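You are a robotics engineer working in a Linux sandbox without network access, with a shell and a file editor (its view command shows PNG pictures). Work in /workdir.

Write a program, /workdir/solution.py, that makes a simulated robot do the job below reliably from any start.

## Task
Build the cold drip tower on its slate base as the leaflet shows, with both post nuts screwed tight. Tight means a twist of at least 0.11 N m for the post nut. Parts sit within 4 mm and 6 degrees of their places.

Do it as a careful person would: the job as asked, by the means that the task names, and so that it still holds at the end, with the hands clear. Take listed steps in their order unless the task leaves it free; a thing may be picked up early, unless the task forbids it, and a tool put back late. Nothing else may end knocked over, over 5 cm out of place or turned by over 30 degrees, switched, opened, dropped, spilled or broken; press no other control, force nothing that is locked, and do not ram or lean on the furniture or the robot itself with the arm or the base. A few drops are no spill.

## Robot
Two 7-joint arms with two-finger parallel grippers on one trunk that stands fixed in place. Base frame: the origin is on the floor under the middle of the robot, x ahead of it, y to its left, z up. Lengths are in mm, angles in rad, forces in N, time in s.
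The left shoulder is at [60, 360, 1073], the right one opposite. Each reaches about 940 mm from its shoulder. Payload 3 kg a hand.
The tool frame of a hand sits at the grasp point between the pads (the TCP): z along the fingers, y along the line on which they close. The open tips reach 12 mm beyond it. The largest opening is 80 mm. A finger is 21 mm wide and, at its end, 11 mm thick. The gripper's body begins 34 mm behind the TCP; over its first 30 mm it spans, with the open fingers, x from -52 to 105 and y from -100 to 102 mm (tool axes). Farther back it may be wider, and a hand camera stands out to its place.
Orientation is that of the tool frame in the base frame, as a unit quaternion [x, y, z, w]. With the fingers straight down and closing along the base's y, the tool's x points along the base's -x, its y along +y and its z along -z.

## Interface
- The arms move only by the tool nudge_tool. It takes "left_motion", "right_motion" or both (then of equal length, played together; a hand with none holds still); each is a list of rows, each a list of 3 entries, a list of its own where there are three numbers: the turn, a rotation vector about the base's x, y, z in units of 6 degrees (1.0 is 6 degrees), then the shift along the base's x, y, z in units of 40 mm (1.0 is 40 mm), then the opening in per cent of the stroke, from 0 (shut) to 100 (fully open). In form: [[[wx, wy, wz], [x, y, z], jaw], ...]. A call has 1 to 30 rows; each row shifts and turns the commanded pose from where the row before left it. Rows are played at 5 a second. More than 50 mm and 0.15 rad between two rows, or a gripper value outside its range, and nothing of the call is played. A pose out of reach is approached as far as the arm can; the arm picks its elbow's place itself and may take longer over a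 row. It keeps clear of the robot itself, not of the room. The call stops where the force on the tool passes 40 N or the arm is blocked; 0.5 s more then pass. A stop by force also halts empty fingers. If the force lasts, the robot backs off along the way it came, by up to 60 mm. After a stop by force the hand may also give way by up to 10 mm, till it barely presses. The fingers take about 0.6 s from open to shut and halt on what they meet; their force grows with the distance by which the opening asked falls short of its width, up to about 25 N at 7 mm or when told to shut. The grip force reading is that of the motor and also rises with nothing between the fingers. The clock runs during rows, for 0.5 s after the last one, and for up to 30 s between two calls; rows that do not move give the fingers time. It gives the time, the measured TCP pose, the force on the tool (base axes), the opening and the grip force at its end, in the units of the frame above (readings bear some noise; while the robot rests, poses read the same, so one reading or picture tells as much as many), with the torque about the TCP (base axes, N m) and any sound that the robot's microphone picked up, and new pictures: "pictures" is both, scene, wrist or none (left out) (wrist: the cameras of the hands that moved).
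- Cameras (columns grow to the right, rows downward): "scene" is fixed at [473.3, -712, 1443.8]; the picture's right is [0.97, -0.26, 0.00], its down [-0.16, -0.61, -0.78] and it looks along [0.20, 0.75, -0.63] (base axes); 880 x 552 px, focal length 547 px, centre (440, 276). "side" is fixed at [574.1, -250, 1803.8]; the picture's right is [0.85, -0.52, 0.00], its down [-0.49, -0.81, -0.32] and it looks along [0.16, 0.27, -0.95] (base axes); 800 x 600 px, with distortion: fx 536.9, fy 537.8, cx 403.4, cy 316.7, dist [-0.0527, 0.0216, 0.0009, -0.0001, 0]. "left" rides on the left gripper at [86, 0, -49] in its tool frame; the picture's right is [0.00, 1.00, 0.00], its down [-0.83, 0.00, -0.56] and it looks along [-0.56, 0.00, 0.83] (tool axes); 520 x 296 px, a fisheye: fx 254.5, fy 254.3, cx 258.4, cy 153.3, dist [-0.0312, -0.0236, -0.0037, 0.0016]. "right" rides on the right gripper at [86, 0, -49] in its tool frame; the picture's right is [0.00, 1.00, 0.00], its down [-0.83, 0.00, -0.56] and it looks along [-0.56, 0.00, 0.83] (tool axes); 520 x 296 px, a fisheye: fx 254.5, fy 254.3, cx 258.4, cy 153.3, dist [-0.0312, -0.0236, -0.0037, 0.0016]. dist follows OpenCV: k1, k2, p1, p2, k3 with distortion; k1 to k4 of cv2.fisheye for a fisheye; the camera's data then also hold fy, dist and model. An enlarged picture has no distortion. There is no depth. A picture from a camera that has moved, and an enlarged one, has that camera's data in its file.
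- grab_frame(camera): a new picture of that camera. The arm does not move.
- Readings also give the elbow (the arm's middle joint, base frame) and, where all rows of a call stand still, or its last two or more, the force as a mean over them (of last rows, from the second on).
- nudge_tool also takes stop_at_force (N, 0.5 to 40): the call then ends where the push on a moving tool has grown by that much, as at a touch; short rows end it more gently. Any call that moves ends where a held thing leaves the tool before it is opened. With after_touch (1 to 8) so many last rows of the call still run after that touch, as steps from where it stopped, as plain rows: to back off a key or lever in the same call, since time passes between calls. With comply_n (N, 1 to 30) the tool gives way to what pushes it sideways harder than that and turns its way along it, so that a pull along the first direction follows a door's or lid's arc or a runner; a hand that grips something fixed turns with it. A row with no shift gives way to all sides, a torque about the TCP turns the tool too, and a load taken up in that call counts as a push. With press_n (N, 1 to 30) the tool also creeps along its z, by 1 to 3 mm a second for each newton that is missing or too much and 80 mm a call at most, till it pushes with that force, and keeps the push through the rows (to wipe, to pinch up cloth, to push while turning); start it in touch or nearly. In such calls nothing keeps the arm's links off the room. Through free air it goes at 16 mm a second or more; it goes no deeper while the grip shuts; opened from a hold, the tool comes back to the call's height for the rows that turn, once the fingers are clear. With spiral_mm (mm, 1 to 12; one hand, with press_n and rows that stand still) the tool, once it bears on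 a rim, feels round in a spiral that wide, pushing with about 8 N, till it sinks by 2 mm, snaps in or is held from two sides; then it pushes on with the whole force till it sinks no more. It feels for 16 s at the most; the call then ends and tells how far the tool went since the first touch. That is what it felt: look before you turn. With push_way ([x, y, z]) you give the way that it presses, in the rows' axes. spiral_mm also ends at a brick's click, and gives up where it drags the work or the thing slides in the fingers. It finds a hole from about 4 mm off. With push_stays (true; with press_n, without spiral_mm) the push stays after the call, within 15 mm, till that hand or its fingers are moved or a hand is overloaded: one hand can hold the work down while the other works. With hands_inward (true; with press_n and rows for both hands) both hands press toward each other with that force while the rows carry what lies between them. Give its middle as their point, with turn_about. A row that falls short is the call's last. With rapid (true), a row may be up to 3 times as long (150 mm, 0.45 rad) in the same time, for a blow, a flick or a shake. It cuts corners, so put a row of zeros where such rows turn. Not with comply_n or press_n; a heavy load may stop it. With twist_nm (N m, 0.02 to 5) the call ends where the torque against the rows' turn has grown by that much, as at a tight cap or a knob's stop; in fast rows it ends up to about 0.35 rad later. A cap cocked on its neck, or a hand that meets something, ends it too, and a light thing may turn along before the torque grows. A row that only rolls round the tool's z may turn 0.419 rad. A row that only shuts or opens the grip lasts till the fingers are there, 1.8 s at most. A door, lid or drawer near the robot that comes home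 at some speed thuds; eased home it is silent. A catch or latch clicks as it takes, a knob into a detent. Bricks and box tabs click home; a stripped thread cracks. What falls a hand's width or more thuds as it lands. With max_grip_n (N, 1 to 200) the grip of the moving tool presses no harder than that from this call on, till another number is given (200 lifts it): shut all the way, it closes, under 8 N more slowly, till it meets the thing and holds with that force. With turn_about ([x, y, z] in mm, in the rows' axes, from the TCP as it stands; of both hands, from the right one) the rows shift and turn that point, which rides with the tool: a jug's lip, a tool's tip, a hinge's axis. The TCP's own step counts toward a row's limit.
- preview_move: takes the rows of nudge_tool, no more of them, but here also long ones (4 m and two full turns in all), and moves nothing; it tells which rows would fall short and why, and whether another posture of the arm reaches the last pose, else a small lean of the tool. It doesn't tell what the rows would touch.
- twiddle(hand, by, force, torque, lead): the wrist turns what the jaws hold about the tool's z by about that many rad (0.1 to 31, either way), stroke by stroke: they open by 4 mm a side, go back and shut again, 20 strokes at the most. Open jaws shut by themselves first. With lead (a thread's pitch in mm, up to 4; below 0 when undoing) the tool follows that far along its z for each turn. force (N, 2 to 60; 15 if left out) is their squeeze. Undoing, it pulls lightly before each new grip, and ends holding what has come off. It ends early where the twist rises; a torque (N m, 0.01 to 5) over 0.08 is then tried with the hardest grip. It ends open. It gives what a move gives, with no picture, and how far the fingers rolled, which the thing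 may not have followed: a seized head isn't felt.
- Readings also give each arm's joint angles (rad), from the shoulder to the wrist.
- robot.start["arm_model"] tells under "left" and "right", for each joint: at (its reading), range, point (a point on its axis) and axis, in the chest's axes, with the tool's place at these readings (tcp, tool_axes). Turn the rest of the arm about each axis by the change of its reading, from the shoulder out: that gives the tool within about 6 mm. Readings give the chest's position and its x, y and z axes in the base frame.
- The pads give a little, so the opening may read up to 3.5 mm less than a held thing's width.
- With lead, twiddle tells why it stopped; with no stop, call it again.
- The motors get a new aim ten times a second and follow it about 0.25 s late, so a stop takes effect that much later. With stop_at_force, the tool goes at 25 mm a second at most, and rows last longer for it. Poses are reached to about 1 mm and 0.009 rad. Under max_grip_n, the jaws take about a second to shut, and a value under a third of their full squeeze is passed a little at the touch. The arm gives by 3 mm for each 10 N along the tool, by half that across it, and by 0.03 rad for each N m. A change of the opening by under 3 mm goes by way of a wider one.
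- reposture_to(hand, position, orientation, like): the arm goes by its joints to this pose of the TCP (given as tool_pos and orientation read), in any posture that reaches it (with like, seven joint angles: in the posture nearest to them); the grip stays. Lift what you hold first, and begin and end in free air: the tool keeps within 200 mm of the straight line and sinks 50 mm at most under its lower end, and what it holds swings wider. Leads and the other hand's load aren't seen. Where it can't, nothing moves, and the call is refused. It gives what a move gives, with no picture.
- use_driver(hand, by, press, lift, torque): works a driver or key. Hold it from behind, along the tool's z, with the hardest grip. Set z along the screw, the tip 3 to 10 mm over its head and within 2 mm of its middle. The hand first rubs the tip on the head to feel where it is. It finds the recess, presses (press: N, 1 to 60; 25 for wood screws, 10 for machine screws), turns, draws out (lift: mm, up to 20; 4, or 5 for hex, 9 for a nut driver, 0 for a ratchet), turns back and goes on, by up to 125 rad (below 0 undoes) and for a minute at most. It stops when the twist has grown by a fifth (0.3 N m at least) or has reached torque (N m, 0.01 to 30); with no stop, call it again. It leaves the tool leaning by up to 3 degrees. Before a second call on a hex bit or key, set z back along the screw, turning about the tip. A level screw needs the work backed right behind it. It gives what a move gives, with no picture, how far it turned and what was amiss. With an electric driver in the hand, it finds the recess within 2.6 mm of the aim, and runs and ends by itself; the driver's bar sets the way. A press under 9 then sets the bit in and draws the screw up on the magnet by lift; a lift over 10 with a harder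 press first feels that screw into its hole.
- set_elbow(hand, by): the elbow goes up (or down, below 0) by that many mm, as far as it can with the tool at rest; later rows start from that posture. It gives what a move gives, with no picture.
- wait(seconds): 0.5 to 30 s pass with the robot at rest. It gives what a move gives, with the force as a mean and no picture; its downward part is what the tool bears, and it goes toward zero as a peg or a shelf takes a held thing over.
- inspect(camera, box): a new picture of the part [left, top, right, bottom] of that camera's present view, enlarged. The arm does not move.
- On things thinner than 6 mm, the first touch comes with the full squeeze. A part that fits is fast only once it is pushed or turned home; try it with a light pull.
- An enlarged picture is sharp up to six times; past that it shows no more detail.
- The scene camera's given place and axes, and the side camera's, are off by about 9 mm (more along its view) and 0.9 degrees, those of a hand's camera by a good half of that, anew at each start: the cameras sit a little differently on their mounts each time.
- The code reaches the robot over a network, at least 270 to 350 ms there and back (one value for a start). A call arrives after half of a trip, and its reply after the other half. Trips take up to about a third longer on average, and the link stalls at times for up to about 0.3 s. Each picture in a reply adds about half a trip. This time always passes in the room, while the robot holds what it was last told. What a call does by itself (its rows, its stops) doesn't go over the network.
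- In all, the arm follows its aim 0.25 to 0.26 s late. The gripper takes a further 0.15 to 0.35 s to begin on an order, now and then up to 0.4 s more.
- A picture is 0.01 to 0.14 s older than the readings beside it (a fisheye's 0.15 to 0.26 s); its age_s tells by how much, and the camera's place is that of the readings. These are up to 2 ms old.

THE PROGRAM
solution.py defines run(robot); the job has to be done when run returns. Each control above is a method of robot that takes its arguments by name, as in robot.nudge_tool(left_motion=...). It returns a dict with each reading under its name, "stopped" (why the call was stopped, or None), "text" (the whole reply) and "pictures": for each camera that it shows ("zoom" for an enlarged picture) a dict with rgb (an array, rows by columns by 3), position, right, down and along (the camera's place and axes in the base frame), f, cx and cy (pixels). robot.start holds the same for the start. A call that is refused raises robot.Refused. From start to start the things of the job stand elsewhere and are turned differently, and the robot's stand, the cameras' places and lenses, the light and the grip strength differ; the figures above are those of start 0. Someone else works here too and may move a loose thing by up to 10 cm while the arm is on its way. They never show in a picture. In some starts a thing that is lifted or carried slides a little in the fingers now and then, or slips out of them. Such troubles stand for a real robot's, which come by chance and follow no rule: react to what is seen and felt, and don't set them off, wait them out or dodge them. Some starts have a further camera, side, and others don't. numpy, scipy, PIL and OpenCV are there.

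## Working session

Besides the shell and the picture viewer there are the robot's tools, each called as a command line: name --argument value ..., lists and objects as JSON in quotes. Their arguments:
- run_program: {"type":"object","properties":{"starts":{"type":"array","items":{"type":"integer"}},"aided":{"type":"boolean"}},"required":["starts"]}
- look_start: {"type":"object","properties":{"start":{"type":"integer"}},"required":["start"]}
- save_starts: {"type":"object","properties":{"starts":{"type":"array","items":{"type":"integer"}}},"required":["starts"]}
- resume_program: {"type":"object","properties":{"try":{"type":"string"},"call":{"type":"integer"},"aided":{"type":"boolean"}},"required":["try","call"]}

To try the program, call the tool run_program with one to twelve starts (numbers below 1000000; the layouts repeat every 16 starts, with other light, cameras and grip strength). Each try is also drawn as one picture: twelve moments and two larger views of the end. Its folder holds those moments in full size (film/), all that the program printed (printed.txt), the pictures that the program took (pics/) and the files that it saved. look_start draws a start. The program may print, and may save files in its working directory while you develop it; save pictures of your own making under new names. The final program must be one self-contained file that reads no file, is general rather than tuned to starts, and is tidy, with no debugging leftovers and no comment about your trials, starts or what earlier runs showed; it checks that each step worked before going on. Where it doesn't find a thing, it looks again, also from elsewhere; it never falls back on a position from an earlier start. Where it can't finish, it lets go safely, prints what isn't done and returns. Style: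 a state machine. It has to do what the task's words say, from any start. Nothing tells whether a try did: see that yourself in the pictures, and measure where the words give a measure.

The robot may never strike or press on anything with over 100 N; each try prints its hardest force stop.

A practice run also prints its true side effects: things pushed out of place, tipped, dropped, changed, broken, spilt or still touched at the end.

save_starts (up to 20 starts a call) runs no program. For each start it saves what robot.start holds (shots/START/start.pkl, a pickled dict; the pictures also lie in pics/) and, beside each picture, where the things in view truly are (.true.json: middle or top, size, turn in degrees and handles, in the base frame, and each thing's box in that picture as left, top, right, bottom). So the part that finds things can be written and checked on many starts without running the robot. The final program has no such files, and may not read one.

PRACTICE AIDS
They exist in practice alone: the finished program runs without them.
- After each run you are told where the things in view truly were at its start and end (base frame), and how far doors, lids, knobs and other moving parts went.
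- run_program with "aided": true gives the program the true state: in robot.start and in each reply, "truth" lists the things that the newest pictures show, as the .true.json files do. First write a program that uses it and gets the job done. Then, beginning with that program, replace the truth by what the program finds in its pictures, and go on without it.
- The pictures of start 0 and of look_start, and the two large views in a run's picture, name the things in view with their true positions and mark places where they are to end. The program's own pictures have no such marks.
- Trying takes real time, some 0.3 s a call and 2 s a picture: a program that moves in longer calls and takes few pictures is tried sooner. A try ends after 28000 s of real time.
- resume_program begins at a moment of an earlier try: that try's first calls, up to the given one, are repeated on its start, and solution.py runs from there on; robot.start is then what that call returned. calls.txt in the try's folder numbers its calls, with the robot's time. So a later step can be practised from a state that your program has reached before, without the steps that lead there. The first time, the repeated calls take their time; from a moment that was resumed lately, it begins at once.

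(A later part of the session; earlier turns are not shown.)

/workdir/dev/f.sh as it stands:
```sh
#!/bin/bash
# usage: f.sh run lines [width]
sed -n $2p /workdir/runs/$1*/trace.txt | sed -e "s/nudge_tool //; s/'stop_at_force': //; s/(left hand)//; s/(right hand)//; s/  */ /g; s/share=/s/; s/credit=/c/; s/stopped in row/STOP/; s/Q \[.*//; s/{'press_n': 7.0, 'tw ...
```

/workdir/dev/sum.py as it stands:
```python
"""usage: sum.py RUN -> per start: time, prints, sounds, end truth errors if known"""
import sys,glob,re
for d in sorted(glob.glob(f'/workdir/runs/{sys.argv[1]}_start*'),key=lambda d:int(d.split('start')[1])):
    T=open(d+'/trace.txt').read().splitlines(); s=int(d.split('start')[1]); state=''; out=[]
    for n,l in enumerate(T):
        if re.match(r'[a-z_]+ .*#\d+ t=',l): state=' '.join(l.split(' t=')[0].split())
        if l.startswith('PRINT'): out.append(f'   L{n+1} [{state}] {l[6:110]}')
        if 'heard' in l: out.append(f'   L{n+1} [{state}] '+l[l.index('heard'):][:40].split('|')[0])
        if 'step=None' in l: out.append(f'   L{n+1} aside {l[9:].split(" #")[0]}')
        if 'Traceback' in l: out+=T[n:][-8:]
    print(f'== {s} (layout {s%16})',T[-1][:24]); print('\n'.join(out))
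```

run_program --starts '[64,65,66,68,69,70,71,72,73,77,78,79]' --aided true

```text
start 64: the program ran to its end; ended at 1375 s after 561 calls; force stops 0; side effects: none; picture: runs/027_start64/film.png
truly, at the start (base frame, mm): dark post middle [825.0, 335.0, 831.0], turned -90.0 degrees; pale post middle [745.0, 335.0, 819.0], turned -90.0 degrees; tower shelf middle [825.0, 135.0, 763.0], turned -90.0 degrees; dark post middle [825.0, -315.0, 831.0], turned -90.0 degrees; pale post middle [745.0, -315.0, 819.0], turned -90.0 degrees; tower shelf middle [825.0, -115.0, 763.0], turned -90.0 degrees; amber carafe middle [588.0, 195.0, 787.0], turned 41.0 degrees; carafe funnel middle [541.0, 32.0, 756.0], turned 147.0 degrees; brew glass middle [580.0, 347.0, 783.0], turned -55.0 degrees; coffee basket middle [689.0, 366.0, 772.0], turned 171.0 degrees; copper spreader middle [665.0, -293.0, 759.0], turned 70.0 degrees; blue water tank middle [710.0, -155.0, 793.0], turned -90.0 degrees; tank lid middle [571.0, -304.0, 757.0], turned 64.0 degrees; drip needle middle [605.0, -231.0, 799.0], turned -90.0 degrees; post nut middle [870.0, 404.0, 750.0], turned 98.0 degrees; post nut middle [890.0, -345.0, 758.0], turned 50.0 degrees
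truly, at the end (base frame, mm): dark post middle [666.0, 84.0, 837.0], turned -114.0 degrees; pale post middle [666.0, 83.0, 977.0], turned -150.0 degrees; tower shelf middle [665.0, 11.0, 901.0], turned -90.0 degrees; dark post middle [665.0, -64.0, 837.0], turned -57.0 degrees; pale post middle [665.0, -64.0, 977.0], turned -122.0 degrees; tower shelf middle [665.0, 10.0, 1029.0], turned -90.0 degrees; amber carafe middle [665.0, 10.0, 817.0], turned 44.0 degrees; carafe funnel middle [666.0, 10.0, 857.0], turned 107.0 degrees; brew glass middle [665.0, 11.0, 921.0], turned -55.0 degrees; coffee basket middle [665.0, 11.0, 942.0], turned 98.0 degrees; copper spreader middle [666.0, 11.0, 970.0], turned -122.0 degrees; blue water tank middle [665.0, 10.0, 1059.0], turned -142.0 degrees; tank lid middle [665.0, 9.0, 1106.0], turned 11.0 degrees; drip needle middle [665.0, 9.0, 1080.0], turned -170.0 degrees; post nut middle [666.0, 83.0, 1044.0], turned 40.0 degrees; post nut middle [665.0, -64.0, 1044.0], turned -8.0 degrees
the tower is built

start 65: the program ran to its end; ended at 1441 s after 596 calls; force stops 0; side effects: none; picture: runs/027_start65/film.png
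truly, at the start (base frame, mm): dark post middle [825.0, 385.0, 831.0], turned -90.0 degrees; pale post middle [745.0, 385.0, 819.0], turned -90.0 degrees; tower shelf middle [825.0, 185.0, 763.0], turned -90.0 degrees; dark post middle [825.0, -265.0, 831.0], turned -90.0 degrees; pale post middle [745.0, -265.0, 819.0], turned -90.0 degrees; tower shelf middle [825.0, -65.0, 763.0], turned -90.0 degrees; amber carafe middle [539.0, 173.0, 787.0], turned -139.0 degrees; carafe funnel middle [597.0, 363.0, 756.0], turned -21.0 degrees; brew glass middle [546.0, 35.0, 783.0], turned -148.0 degrees; coffee basket middle [908.0, 322.0, 772.0], turned 137.0 degrees; copper spreader middle [686.0, -265.0, 759.0], turned -64.0 degrees; blue water tank middle [710.0, -105.0, 793.0], turned -90.0 degrees; tank lid middle [542.0, -208.0, 757.0], turned -73.0 degrees; drip needle middle [605.0, -181.0, 799.0], turned -90.0 degrees; post nut middle [716.0, 286.0, 758.0], turned -129.0 degrees; post nut middle [619.0, -264.0, 758.0], turned -90.0 degrees
truly, at the end (base frame, mm): dark post middle [666.0, 134.0, 837.0], turned -114.0 degrees; pale post middle [665.0, 134.0, 977.0], turned -145.0 degrees; tower shelf middle [666.0, 61.0, 901.0], turned 90.0 degrees; dark post middle [666.0, -13.0, 837.0], turned -66.0 degrees; pale post middle [666.0, -13.0, 977.0], turned -130.0 degrees; tower shelf middle [665.0, 59.0, 1029.0], turned -90.0 degrees; amber carafe middle [665.0, 61.0, 817.0], turned -137.0 degrees; carafe funnel middle [664.0, 60.0, 857.0], turned -37.0 degrees; brew glass middle [665.0, 62.0, 921.0], turned 163.0 degrees; coffee basket middle [665.0, 62.0, 942.0], turned 15.0 degrees; copper spreader middle [665.0, 63.0, 970.0], turned 87.0 degrees; blue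 water tank middle [665.0, 60.0, 1059.0], turned -137.0 degrees; tank lid middle [665.0, 60.0, 1106.0], turned -129.0 degrees; drip needle middle [665.0, 60.0, 1080.0], turned -138.0 degrees; post nut middle [665.0, 134.0, 1044.0], turned -123.0 degrees; post nut middle [666.0, -13.0, 1044.0], turned 37.0 degrees
grasp: the nut is not where it was
the tower is built

start 66: the program ran to its end; ended at 1430 s after 580 calls; force stops 0; side effects: none; picture: runs/027_start66/film.png
truly, at the start (base frame, mm): dark post middle [825.0, 285.0, 831.0], turned -90.0 degrees; pale post middle [745.0, 285.0, 819.0], turned -90.0 degrees; tower shelf middle [825.0, 85.0, 763.0], turned -90.0 degrees; dark post middle [825.0, -365.0, 831.0], turned -90.0 degrees; pale post middle [745.0, -365.0, 819.0], turned -90.0 degrees; tower shelf middle [825.0, -165.0, 763.0], turned -90.0 degrees; amber carafe middle [611.0, 124.0, 787.0], turned 102.0 degrees; carafe funnel middle [561.0, 269.0, 756.0], turned -58.0 degrees; brew glass middle [910.0, -87.0, 783.0], turned 87.0 degrees; coffee basket middle [720.0, 198.0, 772.0], turned -178.0 degrees; copper spreader middle [606.0, -366.0, 759.0], turned -92.0 degrees; blue water tank middle [554.0, -124.0, 793.0], turned -173.0 degrees; tank lid middle [701.0, -292.0, 757.0], turned 158.0 degrees; drip needle middle [605.0, -281.0, 799.0], turned -90.0 degrees; post nut middle [653.0, 336.0, 758.0], turned 50.0 degrees; post nut middle [534.0, -222.0, 758.0], turned 146.0 degrees
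truly, at the end (base frame, mm): dark post middle [665.0, 35.0, 837.0], turned -114.0 degrees; pale post middle [665.0, 34.0, 977.0], turned -160.0 degrees; tower shelf middle [666.0, -40.0, 1029.0], turned -90.0 degrees; dark post middle [665.0, -113.0, 837.0], turned -66.0 degrees; pale post middle [665.0, -114.0, 977.0], turned -125.0 degrees; tower shelf middle [666.0, -39.0, 901.0], turned 90.0 degrees; amber carafe middle [666.0, -40.0, 817.0], turned 94.0 degrees; carafe funnel middle [666.0, -40.0, 857.0], turned -74.0 degrees; brew glass middle [666.0, -38.0, 921.0], turned -129.0 degrees; coffee basket middle [667.0, -38.0, 942.0], turned -170.0 degrees; copper spreader middle [666.0, -37.0, 970.0], turned -108.0 degrees; blue water tank middle [665.0, -41.0, 1059.0], turned -135.0 degrees; tank lid middle [664.0, -41.0, 1106.0], turned 63.0 degrees; drip needle middle [665.0, -41.0, 1080.0], turned -162.0 degrees; post nut middle [665.0, 34.0, 1044.0], turned -123.0 degrees; post nut middle [665.0, -114.0, 1044.0], turned -73.0 degrees
the tower is built

start 68: the program ran to its end; ended at 1465 s after 567 calls; force stops 0; side effects: none; picture: runs/027_start68/film.png
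truly, at the start (base frame, mm): dark post middle [825.0, 335.0, 831.0], turned -90.0 degrees; pale post middle [745.0, 335.0, 819.0], turned -90.0 degrees; tower shelf middle [825.0, 135.0, 763.0], turned -90.0 degrees; dark post middle [825.0, -315.0, 831.0], turned -90.0 degrees; pale post middle [745.0, -315.0, 819.0], turned -90.0 degrees; tower shelf middle [825.0, -115.0, 763.0], turned -90.0 degrees; amber carafe middle [554.0, 60.0, 787.0], turned -94.0 degrees; carafe funnel middle [565.0, 304.0, 756.0], turned 64.0 degrees; brew glass middle [636.0, 172.0, 783.0], turned 66.0 degrees; coffee basket middle [831.0, 402.0, 769.0], turned 85.0 degrees; copper spreader middle [680.0, -274.0, 759.0], turned 2.0 degrees; blue water tank middle [574.0, -293.0, 793.0], turned 104.0 degrees; tank lid middle [558.0, -170.0, 757.0], turned -161.0 degrees; drip needle middle [605.0, -231.0, 799.0], turned -90.0 degrees; post nut middle [699.0, 239.0, 758.0], turned 62.0 degrees; post nut middle [703.0, -354.0, 758.0], turned -27.0 degrees
truly, at the end (base frame, mm): dark post middle [666.0, 84.0, 837.0], turned -114.0 degrees; pale post middle [666.0, 84.0, 977.0], turned -137.0 degrees; tower shelf middle [666.0, 11.0, 901.0], turned -91.0 degrees; dark post middle [665.0, -64.0, 837.0], turned -67.0 degrees; pale post middle [665.0, -64.0, 977.0], turned -113.0 degrees; tower shelf middle [665.0, 11.0, 1029.0], turned -91.0 degrees; amber carafe middle [665.0, 10.0, 817.0], turned -118.0 degrees; carafe funnel middle [666.0, 10.0, 857.0], turned 47.0 degrees; brew glass middle [666.0, 10.0, 921.0], turned 68.0 degrees; coffee basket middle [665.0, 11.0, 942.0], turned 68.0 degrees; copper spreader middle [665.0, 11.0, 970.0], turned 129.0 degrees; blue water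 tank middle [665.0, 11.0, 1059.0], turned 120.0 degrees; tank lid middle [666.0, 11.0, 1106.0], turned 177.0 degrees; drip needle middle [666.0, 11.0, 1080.0], turned -170.0 degrees; post nut middle [666.0, 84.0, 1044.0], turned -54.0 degrees; post nut middle [665.0, -64.0, 1044.0], turned -135.0 degrees
lift: the left hand has lost what it held
the tower is built

start 69: the program ran to its end; ended at 1665 s after 653 calls; force stops 0; side effects: none; picture: runs/027_start69/film.png
truly, at the start (base frame, mm): dark post middle [825.0, 285.0, 831.0], turned -90.0 degrees; pale post middle [745.0, 285.0, 819.0], turned -90.0 degrees; tower shelf middle [825.0, 85.0, 763.0], turned -90.0 degrees; dark post middle [825.0, -365.0, 831.0], turned -90.0 degrees; pale post middle [745.0, -365.0, 819.0], turned -90.0 degrees; tower shelf middle [825.0, -165.0, 763.0], turned -90.0 degrees; amber carafe middle [630.0, 178.0, 787.0], turned -60.0 degrees; carafe funnel middle [749.0, 197.0, 756.0], turned 81.0 degrees; brew glass middle [909.0, 272.0, 783.0], turned -131.0 degrees; coffee basket middle [539.0, -53.0, 772.0], turned -22.0 degrees; copper spreader middle [669.0, -385.0, 759.0], turned -123.0 degrees; blue water tank middle [742.0, -249.0, 793.0], turned -120.0 degrees; tank lid middle [591.0, -212.0, 757.0], turned 115.0 degrees; drip needle middle [605.0, -281.0, 799.0], turned -90.0 degrees; post nut middle [608.0, 268.0, 758.0], turned -55.0 degrees; post nut middle [831.0, -418.0, 758.0], turned 147.0 degrees
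truly, at the end (base frame, mm): dark post middle [665.0, 34.0, 837.0], turned -106.0 degrees; pale post middle [665.0, 34.0, 977.0], turned -141.0 degrees; tower shelf middle [665.0, -40.0, 1029.0], turned -90.0 degrees; dark post middle [665.0, -114.0, 837.0], turned -61.0 degrees; pale post middle [665.0, -113.0, 977.0], turned -120.0 degrees; tower shelf middle [666.0, -39.0, 901.0], turned -90.0 degrees; amber carafe middle [665.0, -40.0, 817.0], turned -63.0 degrees; carafe funnel middle [666.0, -40.0, 857.0], turned -75.0 degrees; brew glass middle [665.0, -39.0, 921.0], turned 180.0 degrees; coffee basket middle [665.0, -39.0, 942.0], turned -78.0 degrees; copper spreader middle [665.0, -39.0, 970.0], turned 88.0 degrees; blue water tank middle [665.0, -40.0, 1059.0], turned 32.0 degrees; tank lid middle [665.0, -40.0, 1106.0], turned -127.0 degrees; drip needle middle [665.0, -40.0, 1080.0], turned -162.0 degrees; post nut middle [665.0, 34.0, 1044.0], turned 147.0 degrees; post nut middle [665.0, -113.0, 1044.0], turned -49.0 degrees
carry: the left hand has lost what it held
lift: the shelf does not come up
lift: the shelf does not come up
lift: the shelf does not come up
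align: the left hand has lost what it held
approach: the tank is not where it was
carry: the right hand has lost what it held
carry: the right hand has lost what it held
the tower is built

start 70: the program ran to its end; ended at 1029 s after 279 calls; force stops 0; side effects: tower carafe on the floor; picture: runs/027_start70/film.png
truly, at the start (base frame, mm): dark post middle [825.0, 235.0, 831.0], turned -90.0 degrees; pale post middle [745.0, 235.0, 819.0], turned -90.0 degrees; tower shelf middle [825.0, 35.0, 763.0], turned -90.0 degrees; dark post middle [825.0, -415.0, 831.0], turned -90.0 degrees; pale post middle [745.0, -415.0, 819.0], turned -90.0 degrees; tower shelf middle [825.0, -215.0, 763.0], turned -90.0 degrees; amber carafe middle [582.0, 282.0, 787.0], turned 90.0 degrees; carafe funnel middle [572.0, 165.0, 756.0], turned -57.0 degrees; brew glass middle [800.0, 184.0, 783.0], turned -175.0 degrees; coffee basket middle [682.0, 112.0, 772.0], turned 168.0 degrees; copper spreader middle [542.0, -381.0, 759.0], turned -41.0 degrees; blue water tank middle [753.0, -245.0, 793.0], turned -177.0 degrees; tank lid middle [543.0, -238.0, 757.0], turned -95.0 degrees; drip needle middle [605.0, -331.0, 799.0], turned -90.0 degrees; post nut middle [877.0, 213.0, 758.0], turned -27.0 degrees; post nut middle [910.0, -347.0, 758.0], turned 172.0 degrees
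truly, at the end (base frame, mm): dark post middle [825.0, 235.0, 831.0], turned -90.0 degrees; pale post middle [745.0, 235.0, 819.0], turned -90.0 degrees; tower shelf middle [825.0, 35.0, 763.0], turned -90.0 degrees; dark post middle [825.0, -415.0, 831.0], turned -90.0 degrees; pale post middle [745.0, -415.0, 819.0], turned -90.0 degrees; tower shelf middle [825.0, -215.0, 763.0], turned -90.0 degrees; amber carafe middle [596.0, 373.0, 29.0], turned -174.0 degrees; carafe funnel middle [572.0, 165.0, 756.0], turned -57.0 degrees; brew glass middle [800.0, 184.0, 783.0], turned -175.0 degrees; coffee basket middle [682.0, 112.0, 772.0], turned 168.0 degrees; copper spreader middle [542.0, -381.0, 759.0], turned -41.0 degrees; blue water tank middle [753.0, -245.0, 793.0], turned -177.0 degrees; tank lid middle [543.0, -238.0, 757.0], turned -95.0 degrees; drip needle middle [605.0, -331.0, 799.0], turned -90.0 degrees; post nut middle [877.0, 213.0, 758.0], turned -27.0 degrees; post nut middle [910.0, -347.0, 758.0], turned 172.0 degrees
carry: the left hand has lost what it held
not done: carafe, dark post, dark post, funnel, shelf, glass, pale post, pale post, basket, spreader, shelf, nut, nut, tank, lid, needle

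start 71: the program ran to its end; ended at 1613 s after 625 calls; force stops 0; side effects: none; picture: runs/027_start71/film.png
truly, at the start (base frame, mm): dark post middle [825.0, 335.0, 831.0], turned -90.0 degrees; pale post middle [745.0, 335.0, 819.0], turned -90.0 degrees; tower shelf middle [825.0, 135.0, 763.0], turned -90.0 degrees; dark post middle [825.0, -315.0, 831.0], turned -90.0 degrees; pale post middle [745.0, -315.0, 819.0], turned -90.0 degrees; tower shelf middle [825.0, -115.0, 763.0], turned -90.0 degrees; amber carafe middle [726.0, 261.0, 787.0], turned -41.0 degrees; carafe funnel middle [588.0, 306.0, 756.0], turned 140.0 degrees; brew glass middle [710.0, 175.0, 783.0], turned -90.0 degrees; coffee basket middle [903.0, 116.0, 772.0], turned 77.0 degrees; copper spreader middle [912.0, -285.0, 759.0], turned 34.0 degrees; blue water tank middle [563.0, -88.0, 793.0], turned -170.0 degrees; tank lid middle [570.0, -293.0, 757.0], turned 11.0 degrees; drip needle middle [605.0, -231.0, 799.0], turned -90.0 degrees; post nut middle [605.0, 409.0, 753.0], turned -156.0 degrees; post nut middle [632.0, -147.0, 758.0], turned -14.0 degrees
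truly, at the end (base frame, mm): dark post middle [666.0, 85.0, 837.0], turned -114.0 degrees; pale post middle [666.0, 85.0, 977.0], turned -140.0 degrees; tower shelf middle [665.0, 10.0, 1029.0], turned -90.0 degrees; dark post middle [665.0, -64.0, 837.0], turned -66.0 degrees; pale post middle [666.0, -64.0, 977.0], turned -117.0 degrees; tower shelf middle [666.0, 11.0, 901.0], turned -91.0 degrees; amber carafe middle [665.0, 11.0, 817.0], turned -134.0 degrees; carafe funnel middle [665.0, 11.0, 857.0], turned 132.0 degrees; brew glass middle [666.0, 10.0, 921.0], turned -35.0 degrees; coffee basket middle [665.0, 11.0, 942.0], turned 140.0 degrees; copper spreader middle [665.0, 11.0, 970.0], turned -31.0 degrees; blue water tank middle [664.0, 11.0, 1059.0], turned 91.0 degrees; tank lid middle [665.0, 10.0, 1106.0], turned -29.0 degrees; drip needle middle [664.0, 10.0, 1080.0], turned -170.0 degrees; post nut middle [666.0, 85.0, 1044.0], turned -81.0 degrees; post nut middle [666.0, -64.0, 1044.0], turned 152.0 degrees
approach: the tank is not where it was
approach: the hand met something over the tank
the tower is built

start 72: the program ran to its end; ended at 1421 s after 568 calls; force stops 0; side effects: none; picture: runs/027_start72/film.png
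truly, at the start (base frame, mm): dark post middle [825.0, 185.0, 831.0], turned -90.0 degrees; pale post middle [745.0, 185.0, 819.0], turned -90.0 degrees; tower shelf middle [825.0, -15.0, 763.0], turned -90.0 degrees; dark post middle [825.0, -465.0, 831.0], turned -90.0 degrees; pale post middle [745.0, -465.0, 819.0], turned -90.0 degrees; tower shelf middle [825.0, -265.0, 763.0], turned -90.0 degrees; amber carafe middle [564.0, -168.0, 787.0], turned 10.0 degrees; carafe funnel middle [731.0, 105.0, 756.0], turned -111.0 degrees; brew glass middle [710.0, 25.0, 783.0], turned -90.0 degrees; coffee basket middle [669.0, 189.0, 772.0], turned 111.0 degrees; copper spreader middle [809.0, -408.0, 759.0], turned -106.0 degrees; blue water tank middle [912.0, -411.0, 793.0], turned 68.0 degrees; tank lid middle [673.0, -390.0, 757.0], turned -112.0 degrees; drip needle middle [605.0, -381.0, 799.0], turned -90.0 degrees; post nut middle [878.0, 132.0, 758.0], turned 85.0 degrees; post nut middle [561.0, -428.0, 758.0], turned -51.0 degrees
truly, at the end (base frame, mm): dark post middle [665.0, -66.0, 837.0], turned -130.0 degrees; pale post middle [665.0, -65.0, 977.0], turned -141.0 degrees; tower shelf middle [665.0, -139.0, 1029.0], turned -90.0 degrees; dark post middle [666.0, -214.0, 837.0], turned -66.0 degrees; pale post middle [665.0, -214.0, 977.0], turned -128.0 degrees; tower shelf middle [666.0, -140.0, 901.0], turned 90.0 degrees; amber carafe middle [665.0, -139.0, 817.0], turned 54.0 degrees; carafe funnel middle [665.0, -140.0, 857.0], turned -39.0 degrees; brew glass middle [666.0, -140.0, 921.0], turned -50.0 degrees; coffee basket middle [666.0, -140.0, 942.0], turned 45.0 degrees; copper spreader middle [666.0, -139.0, 970.0], turned -143.0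 degrees; blue water tank middle [664.0, -139.0, 1059.0], turned 143.0 degrees; tank lid middle [664.0, -138.0, 1106.0], turned -175.0 degrees; drip needle middle [665.0, -138.0, 1080.0], turned -122.0 degrees; post nut middle [665.0, -65.0, 1044.0], turned -102.0 degrees; post nut middle [665.0, -214.0, 1044.0], turned -170.0 degrees
the tower is built

start 73: the program ran to its end; ended at 1284 s after 530 calls; force stops 0; side effects: none; picture: runs/027_start73/film.png
truly, at the start (base frame, mm): dark post middle [825.0, 285.0, 831.0], turned -90.0 degrees; pale post middle [745.0, 285.0, 819.0], turned -90.0 degrees; tower shelf middle [825.0, 85.0, 763.0], turned -90.0 degrees; dark post middle [825.0, -365.0, 831.0], turned -90.0 degrees; pale post middle [745.0, -365.0, 819.0], turned -90.0 degrees; tower shelf middle [825.0, -165.0, 763.0], turned -90.0 degrees; amber carafe middle [572.0, 315.0, 787.0], turned -13.0 degrees; carafe funnel middle [683.0, 289.0, 756.0], turned 12.0 degrees; brew glass middle [710.0, 125.0, 783.0], turned -90.0 degrees; coffee basket middle [559.0, -8.0, 772.0], turned 111.0 degrees; copper spreader middle [661.0, -403.0, 759.0], turned -64.0 degrees; blue water tank middle [710.0, -205.0, 793.0], turned -90.0 degrees; tank lid middle [565.0, -360.0, 757.0], turned -131.0 degrees; drip needle middle [605.0, -281.0, 799.0], turned -90.0 degrees; post nut middle [815.0, 243.0, 758.0], turned 107.0 degrees; post nut middle [857.0, -285.0, 758.0], turned -90.0 degrees
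truly, at the end (base frame, mm): dark post middle [666.0, 33.0, 837.0], turned -114.0 degrees; pale post middle [666.0, 34.0, 977.0], turned -134.0 degrees; tower shelf middle [664.0, -40.0, 1029.0], turned -91.0 degrees; dark post middle [665.0, -114.0, 837.0], turned -66.0 degrees; pale post middle [665.0, -115.0, 977.0], turned -122.0 degrees; tower shelf middle [666.0, -41.0, 901.0], turned -91.0 degrees; amber carafe middle [665.0, -41.0, 817.0], turned -14.0 degrees; carafe funnel middle [665.0, -41.0, 857.0], turned -28.0 degrees; brew glass middle [665.0, -41.0, 921.0], turned -34.0 degrees; coffee basket middle [665.0, -40.0, 942.0], turned 46.0 degrees; copper spreader middle [665.0, -41.0, 970.0], turned -70.0 degrees; blue water tank middle [665.0, -40.0, 1059.0], turned -122.0 degrees; tank lid middle [665.0, -40.0, 1106.0], turned 180.0 degrees; drip needle middle [665.0, -40.0, 1080.0], turned -162.0 degrees; post nut middle [666.0, 34.0, 1044.0], turned 20.0 degrees; post nut middle [665.0, -115.0, 1044.0], turned 112.0 degrees
the tower is built

start 77: the program ran to its end; ended at 1465 s after 582 calls; force stops 0; side effects: none; picture: runs/027_start77/film.png
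truly, at the start (base frame, mm): dark post middle [825.0, 285.0, 831.0], turned -90.0 degrees; pale post middle [745.0, 285.0, 819.0], turned -90.0 degrees; tower shelf middle [825.0, 85.0, 763.0], turned -90.0 degrees; dark post middle [825.0, -365.0, 831.0], turned -90.0 degrees; pale post middle [745.0, -365.0, 819.0], turned -90.0 degrees; tower shelf middle [825.0, -165.0, 763.0], turned -90.0 degrees; amber carafe middle [552.0, 77.0, 787.0], turned -23.0 degrees; carafe funnel middle [648.0, 328.0, 756.0], turned 51.0 degrees; brew glass middle [912.0, 329.0, 783.0], turned 73.0 degrees; coffee basket middle [546.0, 204.0, 772.0], turned 149.0 degrees; copper spreader middle [683.0, -298.0, 759.0], turned -176.0 degrees; blue water tank middle [564.0, -390.0, 793.0], turned 45.0 degrees; tank lid middle [598.0, -219.0, 757.0], turned -92.0 degrees; drip needle middle [605.0, -281.0, 799.0], turned -90.0 degrees; post nut middle [885.0, 125.0, 758.0], turned -16.0 degrees; post nut middle [759.0, -63.0, 758.0], turned 56.0 degrees
truly, at the end (base frame, mm): dark post middle [666.0, 34.0, 837.0], turned -114.0 degrees; pale post middle [666.0, 34.0, 977.0], turned -141.0 degrees; tower shelf middle [665.0, -40.0, 1029.0], turned -90.0 degrees; dark post middle [665.0, -113.0, 837.0], turned -66.0 degrees; pale post middle [666.0, -113.0, 977.0], turned -118.0 degrees; tower shelf middle [666.0, -39.0, 901.0], turned 90.0 degrees; amber carafe middle [665.0, -40.0, 817.0], turned -24.0 degrees; carafe funnel middle [665.0, -41.0, 857.0], turned 19.0 degrees; brew glass middle [665.0, -39.0, 921.0], turned 14.0 degrees; coffee basket middle [665.0, -39.0, 942.0], turned 164.0 degrees; copper spreader middle [665.0, -38.0, 970.0], turned 56.0 degrees; blue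 water tank middle [664.0, -40.0, 1059.0], turned 52.0 degrees; tank lid middle [665.0, -41.0, 1106.0], turned 9.0 degrees; drip needle middle [665.0, -40.0, 1080.0], turned -154.0 degrees; post nut middle [666.0, -113.0, 1044.0], turned -97.0 degrees; post nut middle [666.0, 34.0, 1044.0], turned 113.0 degrees
grasp: the hand met something at the lid
the tower is built

start 78: the program ran to its end; ended at 1784 s after 627 calls; force stops 0; side effects: tower high on the floor; tower high on the floor; tower shelf on the floor; picture: runs/027_start78/film.png
truly, at the start (base frame, mm): dark post middle [825.0, 335.0, 831.0], turned -90.0 degrees; pale post middle [745.0, 335.0, 819.0], turned -90.0 degrees; tower shelf middle [825.0, 135.0, 763.0], turned -90.0 degrees; dark post middle [825.0, -315.0, 831.0], turned -90.0 degrees; pale post middle [745.0, -315.0, 819.0], turned -90.0 degrees; tower shelf middle [825.0, -115.0, 763.0], turned -90.0 degrees; amber carafe middle [590.0, 173.0, 787.0], turned 90.0 degrees; carafe funnel middle [544.0, 56.0, 756.0], turned 147.0 degrees; brew glass middle [914.0, 63.0, 783.0], turned -114.0 degrees; coffee basket middle [667.0, 198.0, 772.0], turned -161.0 degrees; copper spreader middle [908.0, -248.0, 759.0], turned 68.0 degrees; blue water tank middle [599.0, -155.0, 793.0], turned -94.0 degrees; tank lid middle [566.0, -291.0, 757.0], turned 114.0 degrees; drip needle middle [605.0, -231.0, 799.0], turned -90.0 degrees; post nut middle [893.0, 309.0, 758.0], turned 170.0 degrees; post nut middle [764.0, -173.0, 758.0], turned -81.0 degrees
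truly, at the end (base frame, mm): dark post middle [665.0, 84.0, 837.0], turned -100.0 degrees; pale post middle [333.0, -14.0, 11.0], turned 76.0 degrees; tower shelf middle [665.0, 10.0, 901.0], turned -90.0 degrees; dark post middle [665.0, -64.0, 837.0], turned -55.0 degrees; pale post middle [-414.0, -941.0, 11.0], turned 14.0 degrees; tower shelf middle [222.0, -137.0, 42.0], turned 12.0 degrees; amber carafe middle [665.0, 10.0, 817.0], turned 57.0 degrees; carafe funnel middle [665.0, 10.0, 857.0], turned -157.0 degrees; brew glass middle [664.0, 9.0, 921.0], turned 68.0 degrees; coffee basket middle [665.0, 10.0, 942.0], turned -143.0 degrees; copper spreader middle [665.0, 11.0, 970.0], turned 18.0 degrees; blue water tank middle [599.0, -155.0, 793.0], turned -94.0 degrees; tank lid middle [566.0, -291.0, 757.0], turned 114.0 degrees; drip needle middle [605.0, -231.0, 799.0], turned -90.0 degrees; post nut middle [893.0, 309.0, 758.0], turned 170.0 degrees; post nut middle [764.0, -173.0, 758.0], turned -81.0 degrees
enter: the shelf has turned in the fingers
enter: the shelf does not enter its seat
carry: the shelf can't be set down as it is held
carry: the shelf can't be set down as it is held
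carry: the shelf can't be set down as it is held
verify: the shelf is not seen in its place
not done: pale post, pale post, shelf, nut, nut, tank, lid, needle

start 79: the program ran to its end; ended at 1504 s after 593 calls; force stops 0; side effects: none; picture: runs/027_start79/film.png
truly, at the start (base frame, mm): dark post middle [825.0, 285.0, 831.0], turned -90.0 degrees; pale post middle [745.0, 285.0, 819.0], turned -90.0 degrees; tower shelf middle [825.0, 85.0, 763.0], turned -90.0 degrees; dark post middle [825.0, -365.0, 831.0], turned -90.0 degrees; pale post middle [745.0, -365.0, 819.0], turned -90.0 degrees; tower shelf middle [825.0, -165.0, 763.0], turned -90.0 degrees; amber carafe middle [561.0, 5.0, 787.0], turned -82.0 degrees; carafe funnel middle [550.0, 142.0, 756.0], turned -50.0 degrees; brew glass middle [710.0, 125.0, 783.0], turned -90.0 degrees; coffee basket middle [885.0, 220.0, 772.0], turned 2.0 degrees; copper spreader middle [911.0, -332.0, 759.0], turned -45.0 degrees; blue water tank middle [710.0, -257.0, 793.0], turned -105.0 degrees; tank lid middle [631.0, -227.0, 757.0], turned 1.0 degrees; drip needle middle [605.0, -281.0, 799.0], turned -90.0 degrees; post nut middle [648.0, 351.0, 751.0], turned -77.0 degrees; post nut middle [622.0, -347.0, 758.0], turned 152.0 degrees
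truly, at the end (base frame, mm): dark post middle [666.0, 34.0, 837.0], turned -114.0 degrees; pale post middle [665.0, 34.0, 977.0], turned -144.0 degrees; tower shelf middle [664.0, -40.0, 1029.0], turned -90.0 degrees; dark post middle [666.0, -114.0, 837.0], turned -61.0 degrees; pale post middle [665.0, -113.0, 977.0], turned -110.0 degrees; tower shelf middle [666.0, -39.0, 901.0], turned 90.0 degrees; amber carafe middle [665.0, -39.0, 817.0], turned -118.0 degrees; carafe funnel middle [665.0, -39.0, 857.0], turned -50.0 degrees; brew glass middle [665.0, -39.0, 921.0], turned -34.0 degrees; coffee basket middle [665.0, -39.0, 942.0], turned 114.0 degrees; copper spreader middle [665.0, -39.0, 970.0], turned -5.0 degrees; blue water tank middle [665.0, -40.0, 1059.0], turned -177.0 degrees; tank lid middle [665.0, -39.0, 1106.0], turned 14.0 degrees; drip needle middle [665.0, -40.0, 1080.0], turned -176.0 degrees; post nut middle [665.0, 34.0, 1044.0], turned -13.0 degrees; post nut middle [665.0, -113.0, 1044.0], turned 8.0 degrees
lift: the right hand has lost what it held
the tower is built
```

```bash
cd /workdir; python3 dev/sum.py 027 | cut -c1-170; bash dev/f.sh 027_start70 15,60 230
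```

```text
== 64 (layout 0) END 561 1375.1 174.92566
   L591 [finish #559] the tower is built
== 65 (layout 1) END 596 1440.8 194.35850
   L239 aside basket
   L429 [grasp nut #428] grasp: the nut is not where it was
   L611 [finish #595] the tower is built
== 66 (layout 2) END 580 1429.9 185.56338
   L22 aside glass
   L590 [finish #579] the tower is built
== 68 (layout 4) END 567 1464.8 299.46854
   L172 [lift glass #197] lift: the left hand has lost what it held
   L587 [finish #565] the tower is built
== 69 (layout 5) END 653 1664.7 236.88003
   L108 [carry funnel #146] carry: the left hand has lost what it held
   L317 [lift shelf #314] lift: the shelf does not come up
   L322 [lift shelf #316] lift: the shelf does not come up
   L327 [lift shelf #318] lift: the shelf does not come up
   L337 [align shelf #323] align: the left hand has lost what it held
   L520 [approach tank #513] approach: the tank is not where it was
   L534 aside tank
   L545 [carry tank #539] carry: the right hand has lost what it held
   L570 [carry tank #564] carry: the right hand has lost what it held
   L689 [finish #651] the tower is built
== 70 (layout 6) END 279 1028.7 514.71100
   L34 [carry carafe #84] heard: thud 
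   L35 [carry carafe #84] carry: the left hand has lost what it held
   L132 [finish #278] not done: carafe, dark post, dark post, funnel, shelf, glass, pale post, pale post, basket, spreader, sh
== 71 (layout 7) END 625 1613.2 250.87796
   L25 aside basket
   L291 aside spreader
   L528 [approach tank #514] approach: the tank is not where it was
   L545 [approach tank #535] approach: the hand met something over the tank
   L654 [finish #623] the tower is built
== 72 (layout 8) END 568 1420.6 165.99367
   L21 aside shelf
   L578 [finish #566] the tower is built
== 73 (layout 9) END 530 1284.3 167.66046
   L552 [finish #529] the tower is built
== 77 (layout 13) END 582 1465.2 194.89662
   L21 aside nut
   L524 [grasp lid #522] grasp: the hand met something at the lid
   L607 [finish #581] the tower is built
== 78 (layout 14) END 627 1783.5 753.63371
   L21 aside glass
   L289 aside spreader
   L395 [enter shelf #341] enter: the shelf has turned in the fingers
   L459 [enter shelf #371] enter: the shelf does not enter its seat
   L464 [carry shelf #401] carry: the shelf can't be set down as it is held
   L469 [carry shelf #403] carry: the shelf can't be set down as it is held
   L473 [carry shelf #404] carry: the shelf can't be set down as it is held
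   L482 [verify shelf #408] verify: the shelf is not seen in its place
   L506 [survey #480] heard: thud, thud, thud, thud
   L577 [finish #626] not done: pale post, pale post, shelf, nut, nut, tank, lid, needle
== 79 (layout 15) END 593 1503.8 298.82432
   L238 aside basket
   L289 aside spreader
   L538 [lift lid #534] lift: the right hand has lost what it held
   L620 [finish #592] the tower is built
 search basket up=True n=24805 v[17, 28] 3s [([683, 112, 772], 0, 0.7), ([567, 167, 772], 0, 0.36), ([701, -262, 772], 1, 0.24)]
 search funnel up=True n=24805 v[17, 28] 4s [([573, 165, 756], 0, 0.76), ([805, 187, 756], 0, 0.26), ([706, -263, 756], 0, 0.19)]
 search nut up=True n=24805 v[17, 28] 5s [([910, -347, 758], 0, 0.88), ([878, 213, 758], 0, 0.65), ([707, -258, 757], 0, 0.27), ([707, 71, 757], 0, 0.25)]
 search ring up=True n=24805 v[17, 28] 4s [([711, -255, 758], 0, 0.76), ([711, 75, 758], 0, 0.75)]
 search glass up=True n=24805 v[17, 28] 6s [([801, 184, 783], 0, 0.58), ([711, 76, 783], 0, 0.39), ([980, 106, 775], 0, 0.34), ([705, -254, 783], 0, 0.3)]
 examine glass [800.9 184.2 783. ] v32 -> [800.7 184. 783.4] 0 0.79 0.78
choose #75 t=249.2 cpu=85
approach carafe #75 t=249.2 cpu=96 left cost=4 step=0 from=[582.5 282.2 786.7] tilt=-0
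 #76 {} p=[580.4, 283.3, 874.5] F=[0.0, 1.0, 0.5] M=[-0.02, 0.0, -0.02] gap=80.0 
 v33 carafe s0.83 c0.61 d=[ 0.5 -0.4 -0. ] at=[583. 281.8 747.7] lean=[0. 0.]
 #78 {} p=[580.7, 282.7, 864.3] F=[-0.4, -0.2, -0.7] M=[-0.02, -0.01, 0.0] gap=80.0 
 #79 {6} p=[580.2, 282.1, 819.0] F=[-0.1, -0.5, -0.8] M=[-0.02, -0.01, -0.02] gap=80.0 
grasp carafe #79 t=271.7 cpu=96
 v34 carafe s0.73 c0.49 d=[-0. -0.1 0.2] at=[583. 281.7 747.9] lean=[ 0. -0.]
 #81 {6} p=[582.8, 281.7, 813.7] F=[0.2, 0.3, -0.4] M=[0.01, -0.03, -0.03] gap=80.0 
lift carafe #82 t=276.2 cpu=97
 #83 {15} p=[583.1, 281.2, 847.9] F=[-0.4, -0.3, -1.0] M=[0.02, 0.01, 0.01] gap=56.5 
 v35 carafe s0.72 c0.35 d=[ 0.3 0.2 -0.2] at=[583.4 281.3 781.6] lean=[ 0. -0.1]
carry carafe #84 t=278.5 cpu=97
 #85 {} p=[582.2, 280.5, 961.7] F=[-0.2, -0.7, 0.1] M=[0.01, 0.02, 0.01] gap=0.0 heard: thud | STOP 9 : the held thing left the tool; the commanded pose is now the measured one | 
PRINT carry: the left hand has lost what it held
recover carafe #85 t=282.1 cpu=97
 TRUTH []
withdraw carafe #86 t=282.1 cpu=97
 #87 {} p=[582.3, 280.5, 961.6] F=[0.6, 0.5, 0.0] M=[0.0, -0.02, 0.0] gap=78.3 
 #88 {15} p=[582.3, 281.1, 1000.4] F=[0.2, -0.6, 0.3] M=[-0.01, 0.0, 0.03] gap=78.3 
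recheck carafe #88 t=286.9 cpu=97
 #89 {} p=[560.6, 303.6, 980.6] F=[-0.1, 0.7, -0.3] M=[0.0, 0.02, -0.04] gap=78.3 
 #91 {} p=[513.6, 243.2, 967.9] F=[0.2, -0.2, 0.0] M=[-0.05, -0.01, 0.01] gap=78.3 
 v36 carafe s0.19 c0.06 d=[2.2 2.6 6.6] at=[585.1 284.3 754.5] lean=[-0.4 1.9]
 examine carafe [583. 281.7 786.9] v37 -> [584.9 285.6 793.5] 2 0.19 0.06
seek carafe #92 t=294.4 cpu=99
 #93 {} p=[539.6, 240.4, 1045.6] F=[0.1, -0.3, 0.5] M=[0.02, 0.03, 0.01] gap=78.3 
 #95 {} p=[552.0, 332.1, 1045.6] F=[-0.1, 0.2, -0.6] M=[0.01, 0.02, 0.02] gap=78.3 
 search carafe up=True n=2453 v[38, 39] 1s [([659, 314, 779], 0, 0.17)]
 search carafe up=False n=2453 v[38, 39] 6s [([617, 307, 790], 19, 0.19), ([650, 307, 790], 21, 0.17), ([643, 306, 792], 18, 0.17), ([630, 307, 788], 19, 0.17)]
choose #96 t=305.3 cpu=106
survey #96 t=305.3 cpu=106
 #97 {} p=[604.5, 286.9, 1035.8] F=[0.0, -0.7, 0.2] M=[0.01, -0.04, -0.02] gap=78.3 
 #101 {} p=[576.1, 110.2, 1036.2] F=[0.4, 0.3, -0.9] M=[0.02, 0.0, -0.01] gap=78.3 
 #107 {} p=[839.8, 163.1, 958.8] F=[-0.6, 0.4, 0.9] M=[0.01, 0.01, -0.01] gap=78.3 
 #109 {} p=[574.8, 519.8, 1090.7] F=[-0.3, 0.2, -0.4] M=[0.02, -0.05, 0.01] gap=78.3 
 #110 reposture_to {'hand': 'left', 'position': [575.0, 520.0, 1090.0], 'like': [np.float64(-0.30104848568345877), 0, 0, 2.05, 0, 1.1, np.float64(-0.30104848568345877)], 'orientation': [0.0, 1.0, 0.0, 0.0]} p=[574.8, 520.2, 1090.0
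 search carafe up=True n=24805 v[40, 51] 10s [([786, -437, 787], 1, 0.12), ([827, -452, 787], 0, 0.12), ([658, 318, 779], 0, 0.11)]
 search carafe up=False n=24805 v[40, 51] 49s [([783, -440, 775], 92, 0.17), ([769, -459, 773], 89, 0.17), ([783, -438, 777], 90, 0.15), ([555, -370, 788], 21, 0.15)]
choose #122 t=373.7 cpu=169
```

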